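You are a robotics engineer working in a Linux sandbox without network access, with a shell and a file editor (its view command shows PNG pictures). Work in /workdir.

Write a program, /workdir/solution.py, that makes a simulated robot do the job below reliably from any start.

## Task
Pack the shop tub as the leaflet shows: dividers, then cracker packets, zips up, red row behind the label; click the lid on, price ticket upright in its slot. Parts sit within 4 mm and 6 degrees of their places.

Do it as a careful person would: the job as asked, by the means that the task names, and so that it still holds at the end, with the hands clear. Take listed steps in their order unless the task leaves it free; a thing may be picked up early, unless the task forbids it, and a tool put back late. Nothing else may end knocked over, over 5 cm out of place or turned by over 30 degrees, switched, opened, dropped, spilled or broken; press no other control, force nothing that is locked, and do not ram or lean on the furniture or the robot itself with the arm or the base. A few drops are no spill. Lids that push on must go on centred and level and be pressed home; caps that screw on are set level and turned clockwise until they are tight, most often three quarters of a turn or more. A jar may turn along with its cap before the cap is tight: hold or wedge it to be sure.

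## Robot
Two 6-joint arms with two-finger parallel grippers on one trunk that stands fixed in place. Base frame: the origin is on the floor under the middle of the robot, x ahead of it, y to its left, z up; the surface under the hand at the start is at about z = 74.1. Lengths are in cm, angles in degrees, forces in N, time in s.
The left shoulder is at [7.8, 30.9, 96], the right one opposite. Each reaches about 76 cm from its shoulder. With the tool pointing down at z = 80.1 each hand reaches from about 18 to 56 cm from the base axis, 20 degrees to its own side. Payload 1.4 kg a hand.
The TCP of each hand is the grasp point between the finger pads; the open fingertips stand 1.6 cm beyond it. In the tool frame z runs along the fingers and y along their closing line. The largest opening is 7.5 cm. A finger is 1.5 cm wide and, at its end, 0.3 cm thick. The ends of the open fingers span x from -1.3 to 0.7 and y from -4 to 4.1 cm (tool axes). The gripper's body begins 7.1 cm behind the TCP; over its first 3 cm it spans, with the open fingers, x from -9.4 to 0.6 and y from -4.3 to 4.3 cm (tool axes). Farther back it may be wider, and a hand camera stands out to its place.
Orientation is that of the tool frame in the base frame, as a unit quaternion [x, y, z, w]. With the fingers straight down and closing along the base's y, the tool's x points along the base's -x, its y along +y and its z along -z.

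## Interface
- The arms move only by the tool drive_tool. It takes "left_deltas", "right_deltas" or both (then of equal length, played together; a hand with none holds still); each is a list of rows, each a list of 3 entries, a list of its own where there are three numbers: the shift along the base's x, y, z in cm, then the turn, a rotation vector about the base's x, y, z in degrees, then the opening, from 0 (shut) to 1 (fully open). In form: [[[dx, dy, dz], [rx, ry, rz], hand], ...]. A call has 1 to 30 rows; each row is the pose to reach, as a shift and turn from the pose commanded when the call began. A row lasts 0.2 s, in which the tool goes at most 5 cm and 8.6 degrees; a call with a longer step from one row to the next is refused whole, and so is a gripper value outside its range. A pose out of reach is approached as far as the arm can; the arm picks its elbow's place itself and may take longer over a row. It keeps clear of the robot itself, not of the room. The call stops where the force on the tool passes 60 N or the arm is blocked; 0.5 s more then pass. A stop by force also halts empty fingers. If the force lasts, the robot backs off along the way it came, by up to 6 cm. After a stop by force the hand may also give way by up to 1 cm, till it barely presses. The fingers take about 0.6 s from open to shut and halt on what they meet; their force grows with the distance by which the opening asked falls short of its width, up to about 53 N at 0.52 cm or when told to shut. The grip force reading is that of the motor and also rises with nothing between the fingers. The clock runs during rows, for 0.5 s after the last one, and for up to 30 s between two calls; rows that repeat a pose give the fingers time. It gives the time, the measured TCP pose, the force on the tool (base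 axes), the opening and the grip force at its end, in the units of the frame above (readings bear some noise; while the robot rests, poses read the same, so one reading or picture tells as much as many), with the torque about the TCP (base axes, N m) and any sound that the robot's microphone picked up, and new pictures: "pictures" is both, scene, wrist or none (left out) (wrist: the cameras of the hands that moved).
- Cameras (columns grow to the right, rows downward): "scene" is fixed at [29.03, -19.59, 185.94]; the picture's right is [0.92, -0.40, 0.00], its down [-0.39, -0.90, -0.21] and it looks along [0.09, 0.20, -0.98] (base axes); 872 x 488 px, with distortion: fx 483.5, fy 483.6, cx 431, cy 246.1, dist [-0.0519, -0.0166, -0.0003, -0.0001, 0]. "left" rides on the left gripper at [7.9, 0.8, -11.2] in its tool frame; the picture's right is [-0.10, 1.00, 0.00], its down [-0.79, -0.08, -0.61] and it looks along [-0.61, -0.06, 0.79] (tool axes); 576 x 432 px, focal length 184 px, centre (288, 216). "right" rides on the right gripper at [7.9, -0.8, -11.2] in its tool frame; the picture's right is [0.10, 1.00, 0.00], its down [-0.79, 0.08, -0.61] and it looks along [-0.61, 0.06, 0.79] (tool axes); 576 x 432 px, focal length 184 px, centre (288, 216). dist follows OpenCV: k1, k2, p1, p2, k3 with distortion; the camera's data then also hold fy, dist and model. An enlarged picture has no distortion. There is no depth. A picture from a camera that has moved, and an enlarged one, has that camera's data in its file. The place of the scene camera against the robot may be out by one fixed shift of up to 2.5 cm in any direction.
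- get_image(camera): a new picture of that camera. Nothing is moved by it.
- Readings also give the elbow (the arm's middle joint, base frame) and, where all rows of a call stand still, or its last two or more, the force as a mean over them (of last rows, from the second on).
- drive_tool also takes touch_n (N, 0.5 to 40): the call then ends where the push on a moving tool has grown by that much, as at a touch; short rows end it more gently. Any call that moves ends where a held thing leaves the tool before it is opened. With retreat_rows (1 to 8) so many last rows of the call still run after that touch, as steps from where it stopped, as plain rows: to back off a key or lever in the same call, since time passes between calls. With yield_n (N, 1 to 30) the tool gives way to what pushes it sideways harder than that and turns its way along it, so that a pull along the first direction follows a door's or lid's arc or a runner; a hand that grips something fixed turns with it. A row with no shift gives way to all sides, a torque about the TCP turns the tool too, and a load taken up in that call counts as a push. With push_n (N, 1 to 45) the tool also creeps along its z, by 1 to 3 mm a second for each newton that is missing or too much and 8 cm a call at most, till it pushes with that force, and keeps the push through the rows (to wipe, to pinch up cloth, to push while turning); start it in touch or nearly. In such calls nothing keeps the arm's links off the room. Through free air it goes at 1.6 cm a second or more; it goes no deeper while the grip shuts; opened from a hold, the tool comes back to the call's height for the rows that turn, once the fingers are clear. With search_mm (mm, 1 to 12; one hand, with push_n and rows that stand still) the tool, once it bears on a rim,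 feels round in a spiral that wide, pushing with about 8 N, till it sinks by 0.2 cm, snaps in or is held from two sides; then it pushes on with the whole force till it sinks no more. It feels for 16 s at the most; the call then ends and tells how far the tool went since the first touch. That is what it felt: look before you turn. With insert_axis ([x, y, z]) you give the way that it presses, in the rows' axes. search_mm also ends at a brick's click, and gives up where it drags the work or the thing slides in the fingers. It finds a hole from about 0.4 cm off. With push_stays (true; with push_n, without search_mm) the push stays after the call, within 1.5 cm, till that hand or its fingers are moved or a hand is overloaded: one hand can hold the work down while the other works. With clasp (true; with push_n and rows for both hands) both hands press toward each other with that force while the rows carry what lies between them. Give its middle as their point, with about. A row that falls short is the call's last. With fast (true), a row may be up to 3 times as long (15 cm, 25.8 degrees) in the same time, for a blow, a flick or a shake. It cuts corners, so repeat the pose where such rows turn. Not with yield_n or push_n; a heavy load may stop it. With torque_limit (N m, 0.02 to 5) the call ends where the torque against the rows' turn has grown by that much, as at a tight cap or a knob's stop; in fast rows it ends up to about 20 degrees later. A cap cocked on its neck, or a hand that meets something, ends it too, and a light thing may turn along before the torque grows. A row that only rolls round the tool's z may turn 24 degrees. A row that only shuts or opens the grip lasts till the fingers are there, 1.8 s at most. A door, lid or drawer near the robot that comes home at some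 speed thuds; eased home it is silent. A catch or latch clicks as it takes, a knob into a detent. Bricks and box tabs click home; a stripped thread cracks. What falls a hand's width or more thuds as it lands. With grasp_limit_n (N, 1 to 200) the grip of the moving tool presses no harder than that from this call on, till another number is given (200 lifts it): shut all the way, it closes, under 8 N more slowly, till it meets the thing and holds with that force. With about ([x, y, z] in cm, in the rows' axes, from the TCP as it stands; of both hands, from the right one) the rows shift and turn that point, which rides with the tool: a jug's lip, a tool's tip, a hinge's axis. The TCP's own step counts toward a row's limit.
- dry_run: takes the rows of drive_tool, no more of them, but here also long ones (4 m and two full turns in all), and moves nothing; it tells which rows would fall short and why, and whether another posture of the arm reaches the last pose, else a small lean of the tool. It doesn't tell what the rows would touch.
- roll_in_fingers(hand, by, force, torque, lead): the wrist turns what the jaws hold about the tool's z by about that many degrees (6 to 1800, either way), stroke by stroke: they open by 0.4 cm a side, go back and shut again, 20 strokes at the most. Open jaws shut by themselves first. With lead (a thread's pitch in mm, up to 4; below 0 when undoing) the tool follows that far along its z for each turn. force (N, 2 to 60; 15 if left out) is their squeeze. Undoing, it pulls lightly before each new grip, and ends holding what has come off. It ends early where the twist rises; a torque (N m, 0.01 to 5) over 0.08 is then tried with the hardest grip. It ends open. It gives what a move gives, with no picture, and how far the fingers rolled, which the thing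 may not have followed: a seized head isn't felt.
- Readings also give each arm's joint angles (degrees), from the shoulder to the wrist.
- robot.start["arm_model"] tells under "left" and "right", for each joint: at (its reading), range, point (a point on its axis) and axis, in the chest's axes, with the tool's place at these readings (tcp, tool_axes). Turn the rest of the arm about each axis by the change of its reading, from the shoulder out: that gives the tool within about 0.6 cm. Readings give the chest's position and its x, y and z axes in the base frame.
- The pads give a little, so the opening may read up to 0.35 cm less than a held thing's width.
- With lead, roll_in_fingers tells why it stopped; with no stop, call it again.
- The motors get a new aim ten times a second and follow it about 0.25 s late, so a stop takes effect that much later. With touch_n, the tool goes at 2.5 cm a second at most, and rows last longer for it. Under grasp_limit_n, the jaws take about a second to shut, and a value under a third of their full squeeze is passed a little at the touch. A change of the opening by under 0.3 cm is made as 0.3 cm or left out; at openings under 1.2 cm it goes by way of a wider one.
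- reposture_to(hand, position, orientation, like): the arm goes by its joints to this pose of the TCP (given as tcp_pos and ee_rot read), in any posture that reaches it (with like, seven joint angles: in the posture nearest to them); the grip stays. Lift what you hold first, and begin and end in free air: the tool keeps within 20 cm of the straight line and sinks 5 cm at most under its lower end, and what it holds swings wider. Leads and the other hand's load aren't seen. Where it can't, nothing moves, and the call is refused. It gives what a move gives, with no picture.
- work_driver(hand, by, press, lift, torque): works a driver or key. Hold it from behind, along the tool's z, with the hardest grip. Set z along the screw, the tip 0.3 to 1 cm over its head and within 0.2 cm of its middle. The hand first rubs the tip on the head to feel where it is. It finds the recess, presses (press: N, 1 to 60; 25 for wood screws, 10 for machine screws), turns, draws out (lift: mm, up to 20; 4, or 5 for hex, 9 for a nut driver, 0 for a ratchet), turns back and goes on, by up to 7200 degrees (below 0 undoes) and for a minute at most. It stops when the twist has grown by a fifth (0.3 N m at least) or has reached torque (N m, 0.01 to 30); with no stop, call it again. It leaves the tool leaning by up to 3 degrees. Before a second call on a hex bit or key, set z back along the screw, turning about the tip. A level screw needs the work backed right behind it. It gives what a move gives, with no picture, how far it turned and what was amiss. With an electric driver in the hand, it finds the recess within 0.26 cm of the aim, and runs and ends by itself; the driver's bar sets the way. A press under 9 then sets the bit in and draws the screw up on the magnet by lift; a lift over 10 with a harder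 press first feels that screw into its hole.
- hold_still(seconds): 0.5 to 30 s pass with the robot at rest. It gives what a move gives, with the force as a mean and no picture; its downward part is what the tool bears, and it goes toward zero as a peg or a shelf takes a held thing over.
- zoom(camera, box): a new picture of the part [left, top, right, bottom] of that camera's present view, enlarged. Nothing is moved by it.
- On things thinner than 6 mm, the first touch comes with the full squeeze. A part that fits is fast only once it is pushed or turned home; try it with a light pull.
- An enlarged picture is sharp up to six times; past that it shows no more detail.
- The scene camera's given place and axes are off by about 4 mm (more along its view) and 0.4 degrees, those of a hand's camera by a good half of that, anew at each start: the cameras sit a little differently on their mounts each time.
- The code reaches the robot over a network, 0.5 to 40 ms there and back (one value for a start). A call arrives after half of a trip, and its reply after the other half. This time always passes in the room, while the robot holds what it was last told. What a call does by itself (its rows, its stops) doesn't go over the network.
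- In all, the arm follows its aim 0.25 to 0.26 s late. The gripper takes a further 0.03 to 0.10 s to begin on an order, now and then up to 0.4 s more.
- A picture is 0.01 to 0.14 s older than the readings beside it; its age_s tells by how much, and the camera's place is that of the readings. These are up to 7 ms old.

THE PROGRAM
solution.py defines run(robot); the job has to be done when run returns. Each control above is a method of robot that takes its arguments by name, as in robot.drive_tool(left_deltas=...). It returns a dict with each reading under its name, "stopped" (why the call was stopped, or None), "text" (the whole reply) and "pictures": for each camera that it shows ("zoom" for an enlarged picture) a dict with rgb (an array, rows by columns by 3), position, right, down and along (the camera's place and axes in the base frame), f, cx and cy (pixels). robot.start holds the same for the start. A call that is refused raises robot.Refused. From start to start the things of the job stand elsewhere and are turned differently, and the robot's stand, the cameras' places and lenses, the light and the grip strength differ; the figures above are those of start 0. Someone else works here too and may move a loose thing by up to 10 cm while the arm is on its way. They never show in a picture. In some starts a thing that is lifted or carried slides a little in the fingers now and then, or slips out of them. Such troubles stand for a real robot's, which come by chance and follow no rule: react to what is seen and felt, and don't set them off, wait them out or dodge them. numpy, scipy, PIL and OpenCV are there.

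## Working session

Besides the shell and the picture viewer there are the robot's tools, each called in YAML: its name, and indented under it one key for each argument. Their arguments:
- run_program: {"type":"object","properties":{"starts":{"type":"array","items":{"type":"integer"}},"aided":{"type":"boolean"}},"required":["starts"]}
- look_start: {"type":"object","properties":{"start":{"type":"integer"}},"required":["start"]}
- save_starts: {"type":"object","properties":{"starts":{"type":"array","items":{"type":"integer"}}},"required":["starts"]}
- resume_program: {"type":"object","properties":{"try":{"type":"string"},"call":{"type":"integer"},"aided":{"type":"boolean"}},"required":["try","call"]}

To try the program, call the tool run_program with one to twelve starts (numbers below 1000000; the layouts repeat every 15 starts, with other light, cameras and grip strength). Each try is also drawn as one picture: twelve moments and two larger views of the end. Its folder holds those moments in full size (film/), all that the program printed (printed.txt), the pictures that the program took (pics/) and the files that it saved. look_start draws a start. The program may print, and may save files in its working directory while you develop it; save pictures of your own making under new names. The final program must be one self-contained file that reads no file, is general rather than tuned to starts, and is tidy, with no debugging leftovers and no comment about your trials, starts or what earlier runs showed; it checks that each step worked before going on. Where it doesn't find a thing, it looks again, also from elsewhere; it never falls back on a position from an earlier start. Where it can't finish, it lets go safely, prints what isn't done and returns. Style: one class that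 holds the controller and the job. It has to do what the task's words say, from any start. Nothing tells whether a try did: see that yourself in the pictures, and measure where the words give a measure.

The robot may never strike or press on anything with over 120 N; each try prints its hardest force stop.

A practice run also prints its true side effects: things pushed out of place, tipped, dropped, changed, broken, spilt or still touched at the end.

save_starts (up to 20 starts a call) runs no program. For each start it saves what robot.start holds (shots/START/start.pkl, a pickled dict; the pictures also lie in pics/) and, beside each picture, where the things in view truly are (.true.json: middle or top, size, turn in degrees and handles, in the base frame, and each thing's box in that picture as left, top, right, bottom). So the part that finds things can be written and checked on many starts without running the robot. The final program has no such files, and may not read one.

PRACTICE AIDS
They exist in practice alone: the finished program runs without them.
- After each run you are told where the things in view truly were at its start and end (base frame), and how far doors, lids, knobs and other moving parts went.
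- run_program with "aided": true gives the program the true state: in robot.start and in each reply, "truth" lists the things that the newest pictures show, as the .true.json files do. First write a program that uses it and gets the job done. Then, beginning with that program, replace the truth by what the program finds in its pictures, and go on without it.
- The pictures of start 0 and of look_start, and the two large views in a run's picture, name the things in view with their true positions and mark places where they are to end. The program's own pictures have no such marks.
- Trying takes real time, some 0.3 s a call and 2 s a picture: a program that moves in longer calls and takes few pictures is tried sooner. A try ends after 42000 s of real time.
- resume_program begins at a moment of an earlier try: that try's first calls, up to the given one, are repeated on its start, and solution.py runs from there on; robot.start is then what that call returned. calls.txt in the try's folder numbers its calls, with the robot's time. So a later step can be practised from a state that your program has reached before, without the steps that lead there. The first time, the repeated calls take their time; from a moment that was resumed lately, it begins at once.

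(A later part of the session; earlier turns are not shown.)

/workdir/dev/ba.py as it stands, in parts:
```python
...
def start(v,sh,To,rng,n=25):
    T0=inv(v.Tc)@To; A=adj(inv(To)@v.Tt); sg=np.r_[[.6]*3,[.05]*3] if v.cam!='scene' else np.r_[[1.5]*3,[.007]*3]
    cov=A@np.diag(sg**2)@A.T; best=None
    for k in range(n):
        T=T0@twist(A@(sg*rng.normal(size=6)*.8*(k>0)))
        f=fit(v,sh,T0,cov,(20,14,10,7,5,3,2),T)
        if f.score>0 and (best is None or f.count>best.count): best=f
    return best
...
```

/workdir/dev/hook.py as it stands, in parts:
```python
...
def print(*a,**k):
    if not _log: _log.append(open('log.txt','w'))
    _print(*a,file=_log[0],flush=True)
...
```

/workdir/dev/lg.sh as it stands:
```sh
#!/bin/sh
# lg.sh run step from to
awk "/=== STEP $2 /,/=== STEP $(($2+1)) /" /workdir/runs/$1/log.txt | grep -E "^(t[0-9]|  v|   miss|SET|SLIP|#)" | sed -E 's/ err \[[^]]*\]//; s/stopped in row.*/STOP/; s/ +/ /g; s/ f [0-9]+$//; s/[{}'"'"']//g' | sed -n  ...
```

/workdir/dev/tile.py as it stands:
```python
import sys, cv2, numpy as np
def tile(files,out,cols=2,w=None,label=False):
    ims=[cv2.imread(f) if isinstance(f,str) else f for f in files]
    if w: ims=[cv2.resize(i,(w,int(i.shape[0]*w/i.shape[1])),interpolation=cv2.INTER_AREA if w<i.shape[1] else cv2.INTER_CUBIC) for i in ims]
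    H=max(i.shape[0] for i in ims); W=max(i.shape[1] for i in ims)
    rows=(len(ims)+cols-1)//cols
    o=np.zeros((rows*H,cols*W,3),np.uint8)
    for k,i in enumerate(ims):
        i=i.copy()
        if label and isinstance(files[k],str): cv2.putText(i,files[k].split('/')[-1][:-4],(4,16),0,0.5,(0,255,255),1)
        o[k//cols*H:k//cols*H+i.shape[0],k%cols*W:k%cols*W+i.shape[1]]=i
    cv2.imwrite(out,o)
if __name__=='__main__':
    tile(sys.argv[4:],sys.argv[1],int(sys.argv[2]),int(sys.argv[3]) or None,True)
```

```bash
cd /workdir && cat dev/hook.py dev/e6.py dev/e3.py dev/off.py
```

```text
# ================================================================ dev hooks
import pickle, time, traceback, os
np.set_printoptions(precision=2, suppress=True, linewidth=200)
def xyz(T): return np.r_[T[:3,3],heading(T)].round(2)
def six(T):
    e=untwist(T); return np.r_[e[:3],e[3:]/DEG].round(2)
def draw(im,view,shape,pose):
    e=visible(view,shape,pose)
    if not len(e): return
    x,n,sc,_=outline(view,e,pose); y,_,q=match(view,e,pose,3)
    for a,b,m,qq,w,s in zip(x,y,n,q,e[:,WEIGHT],sc):
        t=np.array([-m[1],m[0]])*2; c=(0,255,0) if qq>.3*w and np.linalg.norm(a-b)<max(1.2,.05*s) else (0,0,255)
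        cv2.line(im,tuple(((a-t)*16).astype(int)),tuple(((a+t)*16).astype(int)),c,1,cv2.LINE_AA,4)
_print=print; _log=[]
def print(*a,**k):
    if not _log: _log.append(open('log.txt','w'))
    _print(*a,file=_log[0],flush=True)
def say(*a): print(*a); _print(*a)
def reshape(s):
    if hasattr(s,'level'):
        for a in s.arms: s.mean[a.base[2]]-=s.mean[s.level[0]]*(1+s.mean[s.scale[0]])
        J=np.eye(len(s.mean)); J[s.level[0]]=0
        for a in s.arms: J[a.base[2],s.level[0]]=-1
        s.covariance=J@s.covariance@J.T; del s.level
        for p in [s.site]+[getattr(t,'origin',None) for t in s.things]:
            if p is not None: p[2,3]=74
    M={'tub':tub_model,'rack':rack_model,'tray':tray_model,'lid':lid_model,'ticket':ticket_model,'short divider':short_model,'long divider':long_model}; C={}
    for t in s.things:
        k=t.name if t.name in M else 'p'
        if k=='tub' and t.hull[2,1]>10: t.shape=placed(lid_model(),shift(z=LID.seat),[(-TUB.length,TUB.length,-TUB.width,TUB.width,0,TUB.height)]); continue
        if k not in C: C[k]=M.get(k,packet_model)()
        t.shape=C[k]; t.__dict__.setdefault('fallen',False)
        if k in('ticket','short divider','long divider'): t.shapes=C[k],M[k](False); t.shape=t.shapes[t.fallen]
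        else: t.shapes=[t.shape]*2
def addsag(s):
    for a in s.arms:
        if not hasattr(a,'sag'): a.sag=s.unknown([1,.6,.5,.5,.4,.4]); a.slots=np.r_[a.slots,a.sag]
class Dev(Packer):
    n=0; verbose=True
    def state(s):
        return {k:v for k,v in s.__dict__.items() if k not in('robot',)}
    def photograph(s,arm,*a,**k):
        v=Packer.photograph(s,arm,*a,**k); s.n+=1; v.n=s.n
        v.im=v.rgb[:,:,::-1].astype(np.uint8); cv2.imwrite('v%03d.png'%s.n,v.im); v.im=np.clip(255*(v.im/255)**.75,0,255).astype(np.uint8)
        st=s.state(); st['covariance']=st['covariance'].astype(np.float64)
        import gzip; pickle.dump((st,arm.name,v.focal,v.centre),gzip.open('v%03d.pkl'%s.n,'wb',1))
        return v
    def measure(s,view,thing,*a,**k):
        f=Packer.measure(s,view,thing,*a,**k); s._f=f; s._all=getattr(s,'_all',[])[-3:]+[f]; return f
    def track(s,view,thing):
        e0=inverse(s.eye(view.arm))@s.pose(thing); s._all=[]; ok=Packer.track(s,view,thing); A=s._all
        f=s._f if ok else A[0]; s.note(view,thing,f,ok,e0,'JOLT' if ok and f is not A[0] else 'track'); s._all=[]; return ok
    def note(s,view,thing,f,ok,e0,what):
        s.cover(view,thing); draw(view.im,view,s.whole(thing),f.pose); cv2.imwrite('o%03d.jpg'%view.n,view.im)
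        f.view=None; s._f=None
        print('  v%03d %s %s %s %s sc %.2f n %.0f sur %.1f d'%(view.n,view.arm.name[0],what,thing.name,'ok' if ok else 'FAIL',f.score,f.agreed,f.surprise),six(inverse(e0)@f.pose),'f %.0f'%view.focal)
    def update(s,arm,thing,found):
        Packer.update(s,arm,thing,found); s._f=found
    def candidate(s,view,thing,*a,**k):
        t=time.time(); f,p=Packer.candidate(s,view,thing,*a,**k); s.note(view,thing,f,True,f.pose,'cand %.1fs %s'%(time.time()-t,xyz(p))); return f,p
    def read(s,reply):
        Packer.read(s,reply); s.now=reply['time_s']
        odd=[l for l in reply.get('text','').split('\n') if l.strip() and not l.startswith(('time_s','left_','right_','chest','heard','stopped','picture')) and 'joints allow' not in l]
        if odd and reply is not s.robot.start: print('#TEXT',' | '.join(odd)[:300])
    def drive(s,arm,path,grip=None,**o):
        goal=forward(arm.chain,path[-1])@arm.rest; r=Packer.drive(s,arm,path,grip,**o)
        if s.verbose: print('t%.1f %s'%(s.now,arm.name[0]),s.pose(arm)[:3,3].round(2),'err',np.r_[arm.reading[:3,3]-goal[:3,3],turn_vector(arm.reading[:3,:3]@goal[:3,:3].T)/DEG].round(2),'w',arm.width,'F',arm.force,{k:v for k,v in o.items() if k!='insert_axis'} or '',(r or '')[:75],s.heard)
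        return r
    def make_out(s,views,part,middle,extent):
        t=time.time(); b=Packer.make_out(s,views,part,middle,extent); F=s.__dict__.pop('fits',[b,b]); i=[x is b for x in F].index(True); mid=lambda p:apply(p,part.hull.mean(1))
        print('# made out',part.name,'v',s.n,mid(b.pose).round(1),'yaw %.0f tilt %.0f'%(heading(b.pose),np.degrees(np.arccos(b.pose[2,2]))),'M %.2f flip %.2f next %.2f'%(b.merit,F[i^1].merit,max([x.merit for x in F if np.linalg.norm(mid(x.pose)-mid(b.pose))>2],default=0)),'%.0fs'%(time.time()-t))
        for v in views: draw(v.im,v,part.shape,inverse(v.eye)@b.pose); cv2.imwrite('o%03d.jpg'%v.n,v.im)
        V=[Record(rgb=v.rgb.astype(np.uint8),focal=v.focal,centre=v.centre,covers=v.covers,eye=v.eye) for v in views]
        pickle.dump((s.state(),part,middle,extent,V),open('hunt%03d.pkl'%s.n,'wb')); return b
    def safest(s,part,holds,*a):
        t=time.time(); r=Packer.safest(s,part,holds,*a)
        print('# safest risk %.1f'%r[0],r[1] and (r[1].name,'cost %.2f op %.1f'%(r[2].cost,r[2].opening),r[2].grasp[:3,3].round(1),'z',(s.pose(part)@r[2].grasp)[:3,2].round(2)),'%.0fs'%(time.time()-t)); return r
    def make_room(s,part):
        r=Packer.make_room(s,part); print('# make_room',r); return r
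    def hunt(s,part):
        Packer.hunt(s,part); s.save('hunted%d'%s.robot.calls)
    def lose(s,part):
        say('SLIP at step',getattr(s,'step',0),part.name,'t',s.now,xyz(s.pose(part))); print(traceback.format_exc()); Packer.lose(s,part); s.save('slip%d'%s.robot.calls)
    def debug(s,*a): print(*a)
    def miss(s,part,goal):
        m=Packer.miss(s,part,goal); print('   miss',six(inverse(s.pose(s.tub)@goal)@s.pose(part)),'own',s.mean[part.slots]/sigmas(1,1)); return m
    def attempt(s,step):
        def logged():
            try: return step()
            except Exception as e: print(traceback.format_exc()); say('SETBACK step',s.step,repr(e)); raise
        return Packer.attempt(s,logged)
    def report(s):
        sd=np.sqrt(np.diag(s.covariance))
        print('scale %.4f %.4f'%(s.mean[s.scale[0]],sd[s.scale[0]]))
        for a in s.arms:
            print(a.name,'off',s.mean[a.offset],sd[a.offset],'sag',s.mean[a.sag],'base',s.mean[a.base],'seat',s.mean[a.seat]/sigmas(1,1),sd[a.seat]/sigmas(1,1))
        for t in (s.tub,s.rack,s.tray,s.lid): print(t.name,xyz(s.pose(t)))
    def save(s,name):
        pickle.dump(s.state(),open(name+'.pkl','wb')); print('SAVED',name,'t',s.now,'call',s.robot.calls)
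    @classmethod
    def load(cls,robot,path):
        s=cls.__new__(cls); s.__dict__.update(pickle.load(open(path,'rb'))); s.robot=robot; reshape(s); addsag(s); s.read(robot.start); return s
class Counting:
    def __init__(s,robot): s.r=robot; s.start=robot.start; s.Refused=robot.Refused; s.calls=0
    def __getattr__(s,k):
        def f(**o): s.calls+=1; return getattr(s.r,k)(**o)
        return f
def resume(robot,run,name):
    import re
    s=Dev.load(robot,'/workdir/runs/%s/%s.pkl'%(run,name))
    m=re.search(r'SAVED %s t \S+ call (\d+)'%name,open('/workdir/runs/%s/log.txt'%run).read()); robot.calls=int(m.group(1)) if m else 0
    return s
def play(s,first=0,last=99):
    for i,(name,step) in enumerate(s.steps()):
        if first<=i<=last:
            print('=== STEP',i,name); s.step=i
            if s.attempt(step) is not None: s.save('fail'); say('GAVE UP at',i,name); break
            s.save('s%02d'%i)
    s.report(); say('done t %.0f pics %d'%(s.now,s.n))
def audit(s):
    T={}
    for c in ('scene','left','right'):
        for t in s.robot.get_image(camera=c).get('truth') or []: T[(t['name'],*np.round(t['centre'],0))]=t
    T=list(T.values()); tub=[t for t in T if t['name']=='shop tub']
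    if not tub: return
    tub=tub[0]; k=1+s.mean[s.scale[0]]; B=inverse(shift(*tub['centre'])@turn(W,tub['yaw'])); worst={}
    for t in T:
        p=apply(B,t['centre'])/k+(0,0,TUB.height/2); n=t['name']; yaw=(t['yaw']-tub['yaw']+45)%90-45
        if 'packet' in n: G=[(u*TUB.cell,(list(COLOURS).index(n.split()[0])-1.5)*TUB.row,TUB.floor+4.23) for u in(-1,0,1)]; n='packet'
        elif 'short' in n: G=[(u*TUB.groove,0,TUB.floor+2.65) for u in(-1,1)]
        elif 'long' in n: G=[(0,u*TUB.row,TUB.floor+2.65) for u in(-1,0,1)]
        elif 'lid' in n: G=[(0,0,LID.seat+LID.top/2)]
        elif 'ticket' in n: G=[(0,0,LID.seat+LID.floor+TICKET.height/2)]
        else: continue
        d=min((p-g for g in G),key=np.linalg.norm); print('  audit',t['name'],d,'yaw %.1f tilt %.1f'%(yaw,t['tilt']))
        w=worst.setdefault(n.split()[-1][:3] if 'div' not in n else 'div',[0,0,0,0]); w[0]+=1; w[1:]=np.maximum(w[1:],(np.linalg.norm(d),abs(yaw),t['tilt']))
    say('AUDIT',' '.join('%s%d %.2f y%.0f t%.0f;'%(n,*w) for n,w in worst.items()))
def run(robot):
    t=time.time(); robot=Counting(robot)
    try: experiment(robot)
    except Exception: print(traceback.format_exc()); say(traceback.format_exc()[-300:])
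    say('real %.0f s'%(time.time()-t))
def auto(robot,cls=None):
    import re,glob
    best=None
    for f in sorted(glob.glob('/workdir/runs/*/log.txt')):
        for name,t,c in re.findall(r'SAVED (\w+) t (\S+) call (\d+)',open(f).read()):
            if abs(float(t)-robot.start['time_s'])<3 and os.path.exists(f[:-7]+name+'.pkl'):
                st=pickle.load(open(f[:-7]+name+'.pkl','rb'))
                if 'left' not in st: continue
                d=sum(np.abs(st[a].joints-np.array(robot.start[a+'_joint angles'])[JOINTS]).sum() for a in('left','right'))+abs(float(t)-robot.start['time_s'])*.1
                if best is None or d<best[0]: best=d,f.split('/')[-2],name
    say('resume',best); s=resume(robot,*best[1:])
    if cls: s.__class__=cls
    fresh=Packer.__new__(Packer); fresh.mean,fresh.covariance=np.zeros(0),np.zeros((0,0)); fresh.left,fresh.right,fresh.things=s.left,s.right,[]; fresh.prepare_job()
    for k,v in fresh.__dict__.items(): s.__dict__.setdefault(k,v)
    for t in s.things:
        f=next(f for f in fresh.things if t.name.endswith(f.name))
        for k,v in f.__dict__.items():
            if k not in t.__dict__ or k in('enough','post','rolls','opening','release','squeeze','bite','widths'): setattr(t,k,v)
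    s.resumed=best[2]; return s
class D3(Dev):
    when=None
    def drive(s,arm,path,grip=None,**o):
        if s.when is not None and s.carried(arm) is not None:
            n,frac=s.when; s.when=(n-1,frac) if n else None
            if n==0:
                k=max(1,int(len(path)*frac)); path=list(path)+[path[-1]]*6
                if k>12: Dev.drive(s,arm,path[:k-8]); path=path[k-8:]; k=8
                rows=[]
                for i,j in enumerate(path[:k+3]):
                    p=forward(arm.chain,j)@arm.rest; rows.append([(p[:3,3]-arm.reading[:3,3]).tolist(),(turn_vector(p[:3,:3]@arm.reading[:3,:3].T)/DEG).tolist(),(.15+arm.width/7.5)*(i>=k)])
                arm.grip=rows[-1][2]; s.read(s.robot.drive_tool(**{arm.name+'_deltas':rows},pictures='none',fast=True))
                raise Slipped('x')
        return Dev.drive(s,arm,path,grip,**o)
    def truth(s,part):
        T=[t for c in ('scene','left','right') for t in s.robot.get_image(camera=c).get('truth') or [] if all(w in t['name'] for w in part.name.split())]
        k=1+s.mean[s.scale[0]]; tub=[t for t in s.robot.get_image(camera='scene').get('truth') or [] if t['name']=='shop tub']
        if not T or not tub: return
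        mid=(apply(s.pose(part),part.hull.mean(1))-apply(s.pose(s.tub),(0,0,TUB.height/2)))*k+tub[0]['centre']
        t=min(T,key=lambda t:np.linalg.norm(mid-t['centre'])); print('# truth err',(mid-t['centre']).round(1),'yaw',t['yaw'],'tilt',t['tilt'],'' if np.linalg.norm(mid-t['centre'])<1.2 else sorted({(*t['centre'],t['yaw'],t['tilt']) for t in T}))
    def hunt(s,part):
        if s.now>getattr(s,'limit',1e9): raise TimeoutError
        try: Dev.hunt(s,part)
        finally: s.truth(part)
def drops(s,steps,first=0,last=99,rng=None):
    rng=rng or np.random.default_rng(int(np.asarray(s.robot.start['pictures']['scene']['rgb']).sum())); out=[]
    steps=[int(rng.choice(k)) for k in steps]
    for i,(name,step) in enumerate(s.steps()):
        if first<=i<=last:
            print('=== STEP',i,name); s.step=i; t=s.now
            if i in steps: s.when=w=(int(rng.choice([0,1,1,1,2])),round(rng.uniform(.1,1),2)); print('# drop',w)
            s.limit=t+1100
            try: r=s.attempt(step)
            except TimeoutError: r=True
            s.when=None
            if i in steps or r: out.append('%d:%.0fs%s'%(i,s.now-t,' FAIL' if r else ''))
            s.save(('fail%02d' if r else 's%02d')%i)
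            if r: break
    s.report(); _print(*out); audit(s)
def say(*a):
    print(*a)
    if not a[0].startswith(('SLIP','SETB')): _print(*a)
def experiment(robot):
    if robot.start['time_s']>5:
        s=auto(robot,D3); s.when=None; drops(s,[],s.step,s.step,np.random.default_rng(0))
    else: drops(D3(robot),[range(7,19)])
def experiment(robot):
    s=auto(robot); first=int(s.resumed[1:])+1
    play(s,first,first+N-1); audit(s)
N=3
"""offline helpers: import solution (dev build) and load saved views"""
import sys,gzip,pickle,numpy as np,cv2,os
sys.path.insert(0,'/workdir'); sys.path.insert(0,'/workdir/dev')
import types
S=types.ModuleType('S')
import glob
src=''.join(open(f).read() for f in sorted(glob.glob('/workdir/src/*.py')))+open('/workdir/dev/hook.py').read()
exec(compile(src,'solution','exec'),S.__dict__)
S.print=print
globals().update({k:v for k,v in S.__dict__.items() if not k.startswith('__') and k!='print'})
from tile import tile
def load(run,n):
    st,name,f,c=pickle.load(gzip.open('/workdir/runs/%s/v%03d.pkl'%(run,n)))
    s=Packer.__new__(Packer); s.__dict__.update(st)
    S.reshape(s); S.addsag(s)
    rgb=cv2.imread('/workdir/runs/%s/v%03d.png'%(run,n))[:,:,::-1].astype(np.float32).copy()
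    return s,Record(arm=getattr(s,name),rgb=rgb,focal=f,centre=c,covers=[])
def canvas(v,g=.75): return np.clip(255*(v.rgb[:,:,::-1]/255)**g,0,255).astype(np.uint8).copy()
def state(run,name):
    s=Packer.__new__(Packer); s.__dict__.update(pickle.load(open('/workdir/runs/%s/%s.pkl'%(run,name),'rb'))); S.reshape(s); S.addsag(s); return s
```

```bash
cd /workdir && sh dev/lg.sh 093_start161 9 | grep -v "^ v" | sed -n 1,200p | cut -c1-130 | grep -vE "^t[0-9.]+ [lr] \[[^]]*\] w 7.5" | head -120; grep -n "SAVED" runs/093_start161/log.txt | sed -n 8,16p
```

```text
t417.6 l [ 15.14 12.12 103.92] w 1.19 F [-0.2 -0.2 -0.2] 
t420.9 r [ 61.65 -21.1 89.33] w 2.44 F [-2.7 0.3 0.2] 
t423.1 r [ 61.44 -21.18 86.48] w 2.44 F [-1. 0. -0.3] 
t424.7 r [ 61.52 -21.15 84.07] w 2.44 F [1.9 0. 0. ] touch_n: 12 
t426.8 r [ 61.29 -21.14 83.92] w 0.04 F [1.1 0.6 2.5] grasp_limit_n: 12 
t428.5 r [ 61.41 -21.18 90.91] w 0.04 F [ 3.1 -0.4 -0.7] 
SLIP at step 9 red packet t 431.3 [ 39.56 2.64 88.55 -91.45]
t434.9 l [ 27.95 25.02 106.02] w 1.19 F [-0.3 -0.1 0.6] thud
# made out red packet v 119 [47.5 7.8 75.2] yaw 5 tilt 90 M 1.65 flip 1.65 next 0.00 215s
# made out red packet v 127 [47.6 7.9 74.9] yaw 5 tilt 89 M 1.70 flip 1.70 next 0.00 220s
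# truth yaw 6.0 tilt 90 
 miss [ 1.46 15.3 0.53 -66.97 -71.47 73.07] own [0. 0. 0. 0. 0. 0.]
 miss [ -1.46 -15.3 0.53 -70.23 65.81 -66.3 ] own [0. 0. 0. 0. 0. 0.]
# safest risk 4.4 (left, cost 1.85 op 6.4, array([ 0.3, -0.9, 4. ]), z, array([-0.19, -0.26, -0.95])) 79s
t580.1 r [ 28.04 -25. 106.04] w 1.2 F [-0.8 0.4 -0.3] thud
t583.9 l [36.55 8.08 89.06] w 2.59 F [-1.6 1.2 1.1] thud
t586.0 l [36.54 8.07 86.48] w 2.59 F [ 0.5 -0.1 -0.3] thud
t587.5 l [36.46 7.98 83.92] w 2.59 F [ 1. -0.1 -0.1] touch_n: 12 thud
t590.0 l [36.59 8.04 83.92] w 0.24 F [-1. 1.2 0.1] grasp_limit_n: 30 thud
t591.7 l [32.59 8.04 83.93] w 0.24 F [ 1.6 -0.8 3.9] thud
t592.8 l [32.55 8.07 83.91] w 2.64 F [ 0.2 -0.8 0.3] thud
t594.5 l [32.43 8.11 92.75] w 2.64 F [-0.4 -0.5 -0.7] thud
# make_room True
t600.8 l [ 28. 24.93 106.22] w 1.15 F [ 0.3 -0.6 0.5] thud
# made out red packet v 136 [47.7 7.8 74.8] yaw 5 tilt 89 M 1.57 flip 1.57 next 0.00 178s
# made out red packet v 144 [47.5 8. 75. ] yaw 5 tilt 90 M 1.91 flip 1.91 next 0.00 113s
# truth yaw 6.0 tilt 90 
 miss [ 1.65 19.06 0.68 -67.4 -71.7 72.37] own [0. 0. 0. 0. 0. 0.]
 miss [ -1.65 -19.06 0.68 -70.62 66.38 -66.49] own [0. 0. 0. 0. 0. 0.]
# safest risk 0.0 (left, cost 1.20 op 6.4, array([ 0. , -0.9, 3.6]), z, array([-0.01, 0.01, -1. ])) 10s
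t723.2 r [ 28. -25.12 106.1 ] w 1.2 F [ 0.5 -0.7 -0.4] thud
t729.3 l [47.56 7.31 86.84] w 6.38 F [-2.1 1.7 0. ] thud
t733.5 l [47.62 7.36 80.05] w 6.38 F [ 0.1 -0.2 0.1] touch_n: 10 thud
t735.8 l [47.76 7.4 77.88] w 6.38 F [-0.1 -0.9 1.3] touch_n: 10 thud
t737.9 l [47.63 7.28 75.91] w 6.38 F [-0.5 -0.6 0.2] touch_n: 8 thud
t739.8 l [47.66 7.23 75.81] w 4.86 F [ 0.3 -1.2 1.6] grasp_limit_n: 4 thud
t741.9 l [47.59 7.36 86.5 ] w 4.86 F [-0.9 -0.1 -1.6] thud
t754.1 l [44.07 1.04 97.63] w 4.86 F [-1.3 0.8 -1. ] thud
t762.2 r [ 37.66 -11.07 98.47] w 2.4 F [ 0. -0.3 1.2] thud
t766.5 r [38.17 -7.85 99.6 ] w 2.4 F [-0.4 -1.3 0.4] thud
t770.8 r [40.01 -6.01 98.86] w 2.4 F [-0.3 -0.6 0. ] thud
t775.0 r [41.57 -3.95 98.36] w 2.4 F [0.3 0.5 0.6] thud
t777.5 r [41.64 -3.95 98.35] w 0.28 F [ 0.1 -1. -0.2] thud
t779.3 r [41.66 -3.95 98.36] w 0.04 F [ 0.2 0.2 -0.6] grasp_limit_n: 12 thud
t780.4 l [44.08 1.05 97.78] w 6.28 F [0.5 1.2 0.6] thud
t782.4 l [ 41.7 4.19 103.37] w 6.28 F [ 1.8 -0.2 -0.3] thud
t788.4 r [ 27.99 -25.11 106.09] w 0.04 F [-0.1 0.7 -0.7] thud
t791.8 l [32.54 8.24 89.05] w 2.58 F [-0.6 0.9 0.3] thud
t793.5 l [32.57 8.12 86.6 ] w 2.58 F [-0.1 0.2 0. ] thud
t795.0 l [32.61 8.28 83.9 ] w 2.58 F [-0.1 0.3 -0.3] touch_n: 12 thud
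t797.5 l [32.6 8.25 83.84] w 0.25 F [-0.6 -1.3 -0.3] grasp_limit_n: 30 thud
t799.2 l [36.28 8.47 83.94] w 0.25 F [ 0. -0.4 -0.5] thud
t800.3 l [36.47 8.39 83.89] w 2.65 F [-0.6 0.3 0.6] thud
t802.0 l [36.56 8.35 92.78] w 2.65 F [-0.6 0.4 -0.9] thud
t806.3 l [ 15.03 12.03 104.12] w 1.25 F [-0.5 -0.6 0.8] thud
t811.8 r [32.48 5.08 94.29] w 0.04 F [-1.1 -1.2 -0.8] thud
t813.9 r [32.52 5.25 93.88] w 0.04 F [0.5 0.1 0.3] touch_n: 8 thud
 miss [ 0.25 0.15 -0.28 -0.32 -0.54 -0.06] own [ 0.22 -0.03 -0. -0.15 -0.72 0.01]
t816.9 r [32.48 5.44 93.96] w 0.04 F [2.4 1.9 0.6] touch_n: 8 thud
 miss [ 0.14 0.06 -0.08 -0.13 -0.44 0.27] own [ 0.22 -0.03 0. -0.16 -0.69 0.09]
t821.1 r [32.42 5.46 90.03] w 0.04 F [ 0.1 -0.2 0.8] touch_n: 8 thud
 miss [-0.14 0.02 0.2 0.08 0.53 0.24] own [ 0.22 -0.03 0. -0.15 -0.68 0.08]
t822.9 r [32.39 5.44 89.79] w 0.04 F [ 0.3 1.1 -0.9] touch_n: 8 thud
 miss [-0.02 -0.1 -0.06 -0.18 0.15 -0.12] own [ 0.22 -0.03 0. -0.15 -0.67 0.08]
t826.6 r [32.36 5.45 84.78] w 0.04 F [-0.1 -0.6 0.7] touch_n: 8 thud
 miss [ 0.03 0.05 0.16 0.13 -0.09 -0.16] own [ 0.23 -0.03 -0. -0.15 -0.67 0.08]
t828.9 r [32.48 5.47 83.94] w 0.04 F [1.1 1. 6.5] touch_n: 8 thud
 miss [-0.01 0.05 0.12 0.11 -0.12 -0.16] own [ 0.23 -0.03 -0. -0.15 -0.67 0.08]
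t830.0 r [32.45 5.43 83.83] w 1.04 F [0.5 0. 0.9] thud
t831.7 r [32.46 5.48 91.47] w 1.04 F [-0.3 0.2 -0.7] thud
 miss [0. 0. 0. 0. 0. 0.] own [0. 0. 0. 0. 0. 0.]
284:SAVED s07 t 355.1 call 198
341:SAVED s08 t 411.8 call 236
371:SAVED slip244 t 431.3 call 244
447:SAVED hunted286 t 527.6 call 286
530:SAVED hunted340 t 685.1 call 340
613:SAVED s09 t 831.7 call 412
645:SAVED s10 t 859.9 call 434
678:SAVED s11 t 891.3 call 457
729:SAVED s12 t 939.9 call 493
```

```bash
cd /workdir && head -5 runs/093_start161/calls.txt | cut -c1-200; awk '$0 ~ /drive_tool/' runs/093_start161/calls.txt | cut -c1-60 | awk '{print}' | grep -E " (43[0-9]|73[0-9]|74[0-9]|75[0-9]|77[0-9]|78[0-9])\.[0-9]" ; cat > solution.py <<'E'
def run(robot):
    r=robot.hold_still(seconds=.5); print(r['left_grip_width'],r['right_grip_width'],r['left_finger_force'],r['right_finger_force'])
E
```

```text
1 4.3 s drive_tool
2 5.0 s drive_tool
3 7.9 s drive_tool
4 10.5 s drive_tool
5 10.5 s zoom
244 431.3 s drive_tool
245 434.9 s drive_tool
246 437.3 s drive_tool
247 438.0 s drive_tool
350 733.5 s drive_tool
352 735.8 s drive_tool
354 737.9 s drive_tool
355 739.8 s drive_tool
356 741.9 s drive_tool
357 749.0 s drive_tool
358 753.1 s drive_tool
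359 754.1 s drive_tool
361 759.7 s drive_tool
368 770.8 s drive_tool
371 775.0 s drive_tool
372 777.5 s drive_tool
373 778.4 s drive_tool
374 779.3 s drive_tool
375 780.4 s drive_tool
376 782.4 s drive_tool
377 786.5 s drive_tool
378 788.4 s drive_tool
```

resume_program:
  try: "093_start161"
  call: 371

```text
start 161: the program ran to its end; ended at 776 s after 1 calls; force stops 0; side effects: shop bag red is still touched; picture: runs/094_start161/film.png
truly, at the start (base frame, cm): shop tub middle [54.2, 1.6, 77.8], turned -74.0 degrees; red cracker packet middle [50.9, -23.7, 77.8], turned -105.0 degrees; red cracker packet middle [61.6, -19.6, 77.8], turned -105.0 degrees; red cracker packet middle [44.8, -28.9, 77.8], turned -105.0 degrees; orange cracker packet middle [48.1, -16.1, 77.8], turned -105.0 degrees; orange cracker packet middle [58.3, -32.4, 77.8], turned -105.0 degrees; orange cracker packet middle [55.4, -24.9, 77.8], turned -105.0 degrees; green cracker packet middle [57.1, -18.5, 77.8], turned -105.0 degrees; green cracker packet middle [46.4, -22.5, 77.8], turned -105.0 degrees; green cracker packet middle [53.8, -31.3, 77.8], turned -105.0 degrees; white cracker packet middle [60.0, -26.0, 77.8], turned -105.0 degrees; white cracker packet middle [52.6, -17.3, 77.8], turned -105.0 degrees; white cracker packet middle [49.3, -30.1, 77.8], turned -105.0 degrees; short divider middle [36.8, 26.3, 76.3], turned -71.0 degrees; short divider middle [39.1, 27.0, 76.3], turned -71.0 degrees; long divider middle [41.4, 27.8, 76.3], turned -71.0 degrees
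truly, at the end (base frame, cm): shop tub middle [34.3, -0.7, 77.8], turned -88.0 degrees; red cracker packet middle [30.1, -0.8, 77.6], turned -88.0 degrees; red cracker packet middle [44.3, 0.6, 95.4], turned 157.0 degrees; red cracker packet middle [30.3, -7.0, 77.6], turned -88.0 degrees; orange cracker packet middle [48.3, -16.1, 77.8], turned -105.0 degrees; orange cracker packet middle [58.4, -32.5, 77.8], turned -105.0 degrees; orange cracker packet middle [55.6, -24.9, 77.8], turned -105.0 degrees; green cracker packet middle [57.3, -18.5, 77.8], turned -105.0 degrees; green cracker packet middle [46.6, -22.5, 77.8], turned -105.0 degrees; green cracker packet middle [53.9, -31.3, 77.8], turned -105.0 degrees; white cracker packet middle [60.1, -26.1, 77.8], turned -105.0 degrees; white cracker packet middle [52.8, -17.3, 77.8], turned -105.0 degrees; white cracker packet middle [49.4, -30.1, 77.8], turned -105.0 degrees; short divider middle [34.5, -3.7, 76.1], turned 2.0 degrees; short divider middle [34.3, 2.2, 76.1], turned 2.0 degrees; long divider middle [37.2, -0.7, 76.1], turned -88.0 degrees
4.86 2.4 3.5 0.1
```

resume_program:
  try: "093_start161"
  call: 372

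```text
start 161: the program ran to its end; ended at 778 s after 1 calls; force stops 0; side effects: shop bag red broken; shop bag red is still touched; picture: runs/095_start161/film.png
truly, at the start (base frame, cm): shop tub middle [54.2, 1.6, 77.8], turned -74.0 degrees; red cracker packet middle [50.9, -23.7, 77.8], turned -105.0 degrees; red cracker packet middle [61.6, -19.6, 77.8], turned -105.0 degrees; red cracker packet middle [44.8, -28.9, 77.8], turned -105.0 degrees; orange cracker packet middle [48.1, -16.1, 77.8], turned -105.0 degrees; orange cracker packet middle [58.3, -32.4, 77.8], turned -105.0 degrees; orange cracker packet middle [55.4, -24.9, 77.8], turned -105.0 degrees; green cracker packet middle [57.1, -18.5, 77.8], turned -105.0 degrees; green cracker packet middle [46.4, -22.5, 77.8], turned -105.0 degrees; green cracker packet middle [53.8, -31.3, 77.8], turned -105.0 degrees; white cracker packet middle [60.0, -26.0, 77.8], turned -105.0 degrees; white cracker packet middle [52.6, -17.3, 77.8], turned -105.0 degrees; white cracker packet middle [49.3, -30.1, 77.8], turned -105.0 degrees; short divider middle [36.8, 26.3, 76.3], turned -71.0 degrees; short divider middle [39.1, 27.0, 76.3], turned -71.0 degrees; long divider middle [41.4, 27.8, 76.3], turned -71.0 degrees
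truly, at the end (base frame, cm): shop tub middle [34.3, -0.7, 77.8], turned -88.0 degrees; red cracker packet middle [30.1, -0.8, 77.6], turned -88.0 degrees; red cracker packet middle [44.7, 0.3, 94.8], turned 156.0 degrees; red cracker packet middle [30.3, -7.0, 77.6], turned -88.0 degrees; orange cracker packet middle [48.3, -16.1, 77.8], turned -105.0 degrees; orange cracker packet middle [58.4, -32.5, 77.8], turned -105.0 degrees; orange cracker packet middle [55.6, -24.9, 77.8], turned -105.0 degrees; green cracker packet middle [57.3, -18.5, 77.8], turned -105.0 degrees; green cracker packet middle [46.6, -22.5, 77.8], turned -105.0 degrees; green cracker packet middle [53.9, -31.3, 77.8], turned -105.0 degrees; white cracker packet middle [60.1, -26.1, 77.8], turned -105.0 degrees; white cracker packet middle [52.8, -17.3, 77.8], turned -105.0 degrees; white cracker packet middle [49.4, -30.1, 77.8], turned -105.0 degrees; short divider middle [34.5, -3.7, 76.1], turned 2.0 degrees; short divider middle [34.3, 2.2, 76.1], turned 2.0 degrees; long divider middle [37.2, -0.7, 76.1], turned -88.0 degrees
4.46 0.28 4.2 0.7
```

```bash
cd /workdir && cat > solution.py <<'E'
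def run(robot):
    def show(t,r): print(t,r['left_grip_width'],r['right_grip_width'],r['left_finger_force'],r['right_finger_force'],(r.get('stopped') or '')[:40]); return r
    def g(**k):
        o={a+'_deltas':[[[0,0,0],[0,0,0],k.pop(a)/7.5]]*2 for a in ('left','right') if a in k}
        return show(str({a:v[0][2]*7.5 for a,v in o.items()}),robot.drive_tool(**o,pictures='none',**k))
    w=robot.start['left_grip_width']
    g(left=w-.12)
    g(right=1.0); g(right=.6)
    g(right=0,grasp_limit_n=12)
    g(right=0)
    g(left=w+1.4)
    robot.zoom(camera='right',box=[140,100,440,325])
E
```

```text
(no output)
```

resume_program:
  try: "093_start161"
  call: 371

```text
start 161: the program ran to its end; ended at 783 s after 7 calls; force stops 0; side effects: shop bag red is still touched; picture: runs/096_start161/film.png
truly, at the start (base frame, cm): shop tub middle [54.2, 1.6, 77.8], turned -74.0 degrees; red cracker packet middle [50.9, -23.7, 77.8], turned -105.0 degrees; red cracker packet middle [61.6, -19.6, 77.8], turned -105.0 degrees; red cracker packet middle [44.8, -28.9, 77.8], turned -105.0 degrees; orange cracker packet middle [48.1, -16.1, 77.8], turned -105.0 degrees; orange cracker packet middle [58.3, -32.4, 77.8], turned -105.0 degrees; orange cracker packet middle [55.4, -24.9, 77.8], turned -105.0 degrees; green cracker packet middle [57.1, -18.5, 77.8], turned -105.0 degrees; green cracker packet middle [46.4, -22.5, 77.8], turned -105.0 degrees; green cracker packet middle [53.8, -31.3, 77.8], turned -105.0 degrees; white cracker packet middle [60.0, -26.0, 77.8], turned -105.0 degrees; white cracker packet middle [52.6, -17.3, 77.8], turned -105.0 degrees; white cracker packet middle [49.3, -30.1, 77.8], turned -105.0 degrees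; short divider middle [36.8, 26.3, 76.3], turned -71.0 degrees; short divider middle [39.1, 27.0, 76.3], turned -71.0 degrees; long divider middle [41.4, 27.8, 76.3], turned -71.0 degrees
truly, at the end (base frame, cm): shop tub middle [34.3, -0.7, 77.8], turned -88.0 degrees; red cracker packet middle [30.1, -0.8, 77.6], turned -88.0 degrees; red cracker packet middle [44.3, 0.6, 95.4], turned 157.0 degrees; red cracker packet middle [30.3, -7.0, 77.6], turned -88.0 degrees; orange cracker packet middle [48.3, -16.1, 77.8], turned -105.0 degrees; orange cracker packet middle [58.4, -32.5, 77.8], turned -105.0 degrees; orange cracker packet middle [55.6, -24.9, 77.8], turned -105.0 degrees; green cracker packet middle [57.3, -18.5, 77.8], turned -105.0 degrees; green cracker packet middle [46.6, -22.5, 77.8], turned -105.0 degrees; green cracker packet middle [53.9, -31.3, 77.8], turned -105.0 degrees; white cracker packet middle [60.1, -26.1, 77.8], turned -105.0 degrees; white cracker packet middle [52.8, -17.3, 77.8], turned -105.0 degrees; white cracker packet middle [49.4, -30.1, 77.8], turned -105.0 degrees; short divider middle [34.5, -3.7, 76.1], turned 2.0 degrees; short divider middle [34.3, 2.2, 76.1], turned 2.0 degrees; long divider middle [37.2, -0.7, 76.1], turned -88.0 degrees
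{'left_deltas': 4.74} 4.86 2.4 3.5 0.1 
{'right_deltas': 1.0} 4.86 1.2 3.9 0.0 
{'right_deltas': 0.6} 4.86 0.59 3.8 0.0 
{'right_deltas': 0.0} 5.14 0.08 6.5 27.9 
{'right_deltas': 0.0} 5.15 0.08 6.0 27.9 
{'left_deltas': 6.26} 6.25 0.08 0.1 27.5
```

```bash
cd /workdir && grep drive_tool runs/093_start165/calls.txt | grep -E " (90[5-9]|91[0-9]|121[5-9]|122[0-9])\.[0-9]"; echo; grep drive_tool runs/093_start167/calls.txt | grep -E " (60[0-9]|61[0-9]|62[0-9]|63[0-3]|81[5-9]|82[0-9]|83[0-7])\.[0-9]"; echo;  grep drive_tool runs/093_start175/calls.txt | grep -E " (89[0-9]|129[0-9]|132[0-9]|133[0-3])\.[0-9]"; sh dev/lg.sh 093_start167 7 | grep -E "^t(5[6-9]|6[0-3]|8[0-3])[0-9]\." | cut -c1-100
```

```text
492 905.1 s drive_tool
495 909.0 s drive_tool
496 910.2 s drive_tool
497 911.3 s drive_tool
498 912.2 s drive_tool
499 913.3 s drive_tool
500 915.2 s drive_tool
501 919.4 s drive_tool
643 1217.9 s drive_tool
644 1219.8 s drive_tool
645 1220.9 s drive_tool
646 1221.8 s drive_tool
647 1223.0 s drive_tool
648 1225.1 s drive_tool
649 1229.0 s drive_tool

286 605.8 s drive_tool
287 607.7 s drive_tool
288 608.6 s drive_tool
289 609.5 s drive_tool
290 610.7 s drive_tool
291 612.8 s drive_tool
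292 617.0 s drive_tool
293 619.5 s drive_tool
294 623.9 s drive_tool
295 628.0 s drive_tool
296 629.5 s drive_tool
298 632.1 s drive_tool
373 815.3 s drive_tool
374 817.7 s drive_tool
375 818.9 s drive_tool
376 819.8 s drive_tool
377 820.9 s drive_tool
378 823.0 s drive_tool
379 827.0 s drive_tool
380 831.2 s drive_tool
381 834.0 s drive_tool
383 836.1 s drive_tool

443 890.9 s drive_tool
444 892.9 s drive_tool
445 894.9 s drive_tool
446 897.9 s drive_tool
447 898.6 s drive_tool
587 1291.2 s drive_tool
588 1293.0 s drive_tool
589 1295.2 s drive_tool
603 1323.4 s drive_tool
604 1325.8 s drive_tool
605 1327.0 s drive_tool
606 1327.9 s drive_tool
607 1329.0 s drive_tool
608 1331.2 s drive_tool
t562.8 l [32.25 -1.01 86.04] w 2.78 F [-0.2 1.1 -0.2] touch_n: 10 
t565.1 l [32.63 -3.27 85.07] w 2.78 F [0.6 0.9 0. ] touch_n: 8 
t566.4 l [32.4 -2.93 84.79] w 1.93 F [-0.5 0.2 1. ] grasp_limit_n: 2 
t568.6 l [32.28 -3.01 95.61] w 1.93 F [ 0. 0.4 -1.4] 
t579.2 l [42.74 2.74 97.75] w 1.93 F [-0.2 0.6 0.2] 
t588.0 r [ 41.85 -10.16 105.47] w 2.4 F [-0.1 0.2 -0.5] 
t594.4 r [ 43.74 -8.56 102.05] w 2.4 F [-0.7 -0.2 0.5] 
t599.8 r [ 43.44 -6.44 100.89] w 2.4 F [ 0.7 -0.2 -0.3] 
t605.8 r [ 43.52 -4.27 100.01] w 2.4 F [-1.4 -0.7 -1.4] 
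t607.7 r [43.54 -4.25 99.92] w 0.4 F [0.1 0.9 0.2] 
t609.5 r [43.54 -4.24 99.92] w 0.0 F [-0.2 0.6 -0.5] grasp_limit_n: 12 
t610.7 l [42.67 2.71 97.79] w 3.34 F [-0.6 -0.1 0.1] 
t612.8 l [40.23 9.09 98.86] w 3.34 F [ 0.2 -0.9 1.1] 
t619.5 l [ 14.9 11.91 104.17] w 1.13 F [ 0.3 0.4 -0.6] 
t629.5 r [32.57 -7.26 94.47] w 0.0 F [ 0.6 -0.4 -0.4] 
t632.1 r [32.8 -7.18 94. ] w 0.0 F [-1.6 -0.9 0.3] touch_n: 8 
t802.8 l [ 38.1 11.01 101.39] w 2.42 F [-0.8 -1.3 -0.9] 
t807.1 l [ 39.57 8.74 100.13] w 2.42 F [-0.9 0.9 0.4] 
t811.3 l [40.9 6.75 99.84] w 2.42 F [-0.5 1. 0. ] 
t815.3 l [42.16 4.76 99.12] w 2.42 F [-0.3 0.4 -0.2] 
t817.7 l [42.22 4.78 99.12] w 0.35 F [-0.1 -0.6 -0.1] 
t819.8 l [42.23 4.8 99.12] w 0.0 F [-0.4 -0.3 0.3] grasp_limit_n: 12 
t820.9 r [44.29 -2.48 96.5 ] w 6.1 F [-0.8 -0.6 0. ] 
t823.0 r [ 42.55 -7.69 100.76] w 6.1 F [-0.3 -0.9 -0.9] 
t827.0 r [ 15.06 -11.82 104.2 ] w 1.2 F [-0.4 -0.1 -0.4] 
t834.0 l [32.37 -7.34 94.35] w 0.0 F [ 0. -0.7 -0.3] 
t836.1 l [32.45 -7.3 93.97] w 0.0 F [ 1. -1.3 1. ] touch_n: 8 
```

```bash
cd /workdir && cat > solution.py <<'E'
def run(robot):
    S=robot.start; G,T=('left','right') if S['left_finger_force']>S['right_finger_force'] else ('right','left')
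    def show(t,r): print(t,'G',r[G+'_grip_width'],r[G+'_finger_force'],'T',r[T+'_grip_width'],r[T+'_finger_force'],(r.get('stopped') or '')[:40]); return r
    def g(a,w,**k): return show('%s %.2f'%('GT'[a==T],w),robot.drive_tool(**{a+'_deltas':[[[0,0,0],[0,0,0],w/7.5]]*2},pictures='none',**k))
    w=S[G+'_grip_width']; show('start',S)
    g(G,w-.12)
    g(T,0,grasp_limit_n=12)
    g(T,0)
    g(G,w+1.4)
E
```

```text
(no output)
```

resume_program:
  try: "093_start167"
  call: 286

```text
start 167: the program ran to its end; ended at 611 s after 4 calls; force stops 0; side effects: none; picture: runs/097_start167/film.png
truly, at the start (base frame, cm): shop tub middle [53.9, -7.1, 79.5], turned -110.0 degrees; red cracker packet middle [47.9, -34.3, 79.5], turned -65.0 degrees; red cracker packet middle [53.6, -24.0, 79.5], turned -65.0 degrees; red cracker packet middle [46.5, -42.4, 79.5], turned -65.0 degrees; orange cracker packet middle [40.7, -30.2, 79.5], turned -65.0 degrees; orange cracker packet middle [59.4, -36.3, 79.5], turned -65.0 degrees; orange cracker packet middle [52.2, -32.2, 79.5], turned -65.0 degrees; green cracker packet middle [49.3, -26.1, 79.5], turned -65.0 degrees; green cracker packet middle [43.6, -36.3, 79.5], turned -65.0 degrees; green cracker packet middle [55.1, -38.3, 79.5], turned -65.0 degrees; white cracker packet middle [56.5, -30.2, 79.5], turned -65.0 degrees; white cracker packet middle [45.0, -28.1, 79.5], turned -65.0 degrees; white cracker packet middle [50.8, -40.4, 79.5], turned -65.0 degrees; short divider middle [48.8, 22.9, 78.0], turned -97.0 degrees; short divider middle [51.2, 22.6, 78.0], turned -97.0 degrees; long divider middle [53.7, 22.3, 78.0], turned -97.0 degrees
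truly, at the end (base frame, cm): shop tub middle [37.4, -1.4, 79.5], turned -91.0 degrees; red cracker packet middle [47.9, -34.3, 79.5], turned -65.0 degrees; red cracker packet middle [53.6, -24.0, 79.5], turned -65.0 degrees; red cracker packet middle [53.4, -2.6, 75.8], turned 122.0 degrees; orange cracker packet middle [40.7, -30.2, 79.5], turned -65.0 degrees; orange cracker packet middle [59.4, -36.3, 79.5], turned -65.0 degrees; green cracker packet middle [49.3, -26.1, 79.5], turned -65.0 degrees; green cracker packet middle [43.6, -36.3, 79.5], turned -65.0 degrees; green cracker packet middle [55.1, -38.3, 79.5], turned -65.0 degrees; white cracker packet middle [56.5, -30.2, 79.5], turned -65.0 degrees; white cracker packet middle [45.0, -28.1, 79.5], turned -65.0 degrees; white cracker packet middle [50.8, -40.4, 79.5], turned -65.0 degrees; short divider middle [37.4, -4.4, 77.8], turned -1.0 degrees; short divider middle [37.5, 1.7, 77.8], turned -1.0 degrees; long divider middle [40.3, -1.4, 77.8], turned -91.0 degrees; long divider middle [37.5, -1.4, 77.8], turned -91.0 degrees
start G 1.93 1.8 T 2.4 0.1 
G 1.81 G 1.93 1.6 T 2.4 0.1 
T 0.00 G 1.93 1.6 T 0.0 0.1 
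T 0.00 G 1.93 1.6 T 0.0 0.0 
G 3.33 G 3.34 0.0 T 0.0 0.1
```

```bash
cd /workdir && sh dev/lg.sh 093_start167 7 | sed -n '/^t579.2/,/^t609/p' | cut -c1-110; sh dev/lg.sh 093_start167 7 | head -14| cut -c1-110;  sh dev/lg.sh 093_start167 7 | sed -n '/^t787.4/,/^t819/p' | cut -c1-110
```

```text
t579.2 l [42.74 2.74 97.75] w 1.93 F [-0.2 0.6 0.2] 
 v116 l JOLT red packet ok sc 0.81 n 42 sur 0.9 d [ 0.16 -0.03 0.06 -3.89 0.6 -3.7 ]
t588.0 r [ 41.85 -10.16 105.47] w 2.4 F [-0.1 0.2 -0.5] 
 v117 l track red packet ok sc 0.72 n 37 sur 0.1 d [ 0.01 -0.01 0.02 -0.04 -0.61 -0.18]
 v118 r JOLT red packet ok sc 0.81 n 39 sur 1.2 d [ 0.04 0.26 -0.4 2.4 -7.16 1.96]
t594.4 r [ 43.74 -8.56 102.05] w 2.4 F [-0.7 -0.2 0.5] 
 v119 l JOLT red packet ok sc 0.78 n 40 sur 0.6 d [-0.02 -0.05 0.21 -2.56 5.13 -2. ]
 v120 r JOLT red packet ok sc 0.78 n 45 sur 0.5 d [ 0.07 0.09 -0.19 2.59 -1.98 2.44]
t599.8 r [ 43.44 -6.44 100.89] w 2.4 F [ 0.7 -0.2 -0.3] 
 v121 l JOLT red packet ok sc 0.80 n 42 sur 0.4 d [-0.18 -0.01 0.17 -2.65 4.45 -2.53]
 v122 r JOLT red packet ok sc 0.82 n 41 sur 0.6 d [0.09 0.03 0. 2.63 2.38 2.72]
t605.8 r [ 43.52 -4.27 100.01] w 2.4 F [-1.4 -0.7 -1.4] 
t607.7 r [43.54 -4.25 99.92] w 0.4 F [0.1 0.9 0.2] 
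t609.5 r [43.54 -4.24 99.92] w 0.0 F [-0.2 0.6 -0.5] grasp_limit_n: 12 
# drop (1, 0.85)
t366.0 l [ 15.02 11.9 104.18] w 1.19 F [ 1. -1. 0.2] 
t370.9 r [ 46.24 -42.57 89. ] w 2.38 F [-1.8 0.4 -1.3] 
 v096 r track tray ok sc 0.87 n 203 sur 3.0 d [ 0.36 -0.16 -0.12 -0.17 -0.28 -0.2 ]
t373.0 r [ 46.04 -42.62 86.72] w 2.38 F [-0.7 -0.4 0.6] 
t374.6 r [ 46.01 -42.64 84.07] w 2.38 F [0.5 0.1 0.3] touch_n: 12 
t376.7 r [ 45.99 -42.73 83.95] w 0.08 F [ 0.1 0.1 -0.3] grasp_limit_n: 12 
t378.2 r [ 46.08 -42.7 90.78] w 0.08 F [-0.2 -0.3 -0.7] 
t382.6 r [ 40.62 -18.54 97.39] w 0.08 F [ 1.6 0. -0.7] 
SLIP at step 7 red packet t 385.4 [32.77 -7.24 86.43 90. ]
t389.0 l [ 27.9 25.12 105.94] w 1.19 F [-0.2 0.1 0.1] 
t391.3 r [ 25.28 -11.25 97.7 ] w 7.5 F [ 1.2 0.5 -0.7] 
t392.1 r [ 25.28 -11.24 97.69] w 7.5 F [-0.1 1.4 -0.1] 
 v097 r track tray FAIL sc 0.00 n 0 sur 0.0 d [0. 0. 0. 0. 0. 0.]
t787.4 r [49.55 -2.62 75.78] w 4.75 F [0.9 0.7 3.4] grasp_limit_n: 4 
t789.7 r [49.53 -2.63 86.74] w 4.75 F [-2.3 -1.1 -0.6] 
t796.6 r [44.24 -2.53 96.39] w 4.75 F [0.3 0.3 0.5] 
 v149 r track red packet ok sc 0.73 n 42 sur 1.3 d [ 0.05 0.09 0.09 -0.17 1.09 -3.34]
t802.8 l [ 38.1 11.01 101.39] w 2.42 F [-0.8 -1.3 -0.9] 
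 v150 r JOLT red packet ok sc 0.80 n 45 sur 0.4 d [-0.02 0.18 0.15 1.07 0.24 1.31]
 v151 l JOLT red packet ok sc 0.71 n 37 sur 0.1 d [-0.06 -0.08 -0.23 -2.62 -0.15 0.49]
t807.1 l [ 39.57 8.74 100.13] w 2.42 F [-0.9 0.9 0.4] 
 v152 r JOLT red packet ok sc 0.83 n 47 sur 0.3 d [-0.01 0.14 0.25 2.67 0.25 0.88]
 v153 l track red packet ok sc 0.60 n 28 sur 0.1 d [ 0.02 -0.08 -0.01 -0.12 -0.02 -0.01]
t811.3 l [40.9 6.75 99.84] w 2.42 F [-0.5 1. 0. ] 
 v154 r track red packet ok sc 0.84 n 47 sur 0.0 d [ 0. 0.01 0.01 0.02 -0.01 0.11]
 v155 l track red packet ok sc 0.53 n 21 sur 0.3 d [-0.02 -0.12 -0.06 -0.28 0.03 0.02]
t815.3 l [42.16 4.76 99.12] w 2.42 F [-0.3 0.4 -0.2] 
t817.7 l [42.22 4.78 99.12] w 0.35 F [-0.1 -0.6 -0.1] 
t819.8 l [42.23 4.8 99.12] w 0.0 F [-0.4 -0.3 0.3] grasp_limit_n: 12 
```

```bash
cd /workdir/runs/093_start167 && python3 ../../dev/tile.py /tmp/a.png 4 380 v118.png o118.jpg v121.png o121.jpg v151.png o151.jpg v154.png o154.jpg
```

```text
(no output)
```

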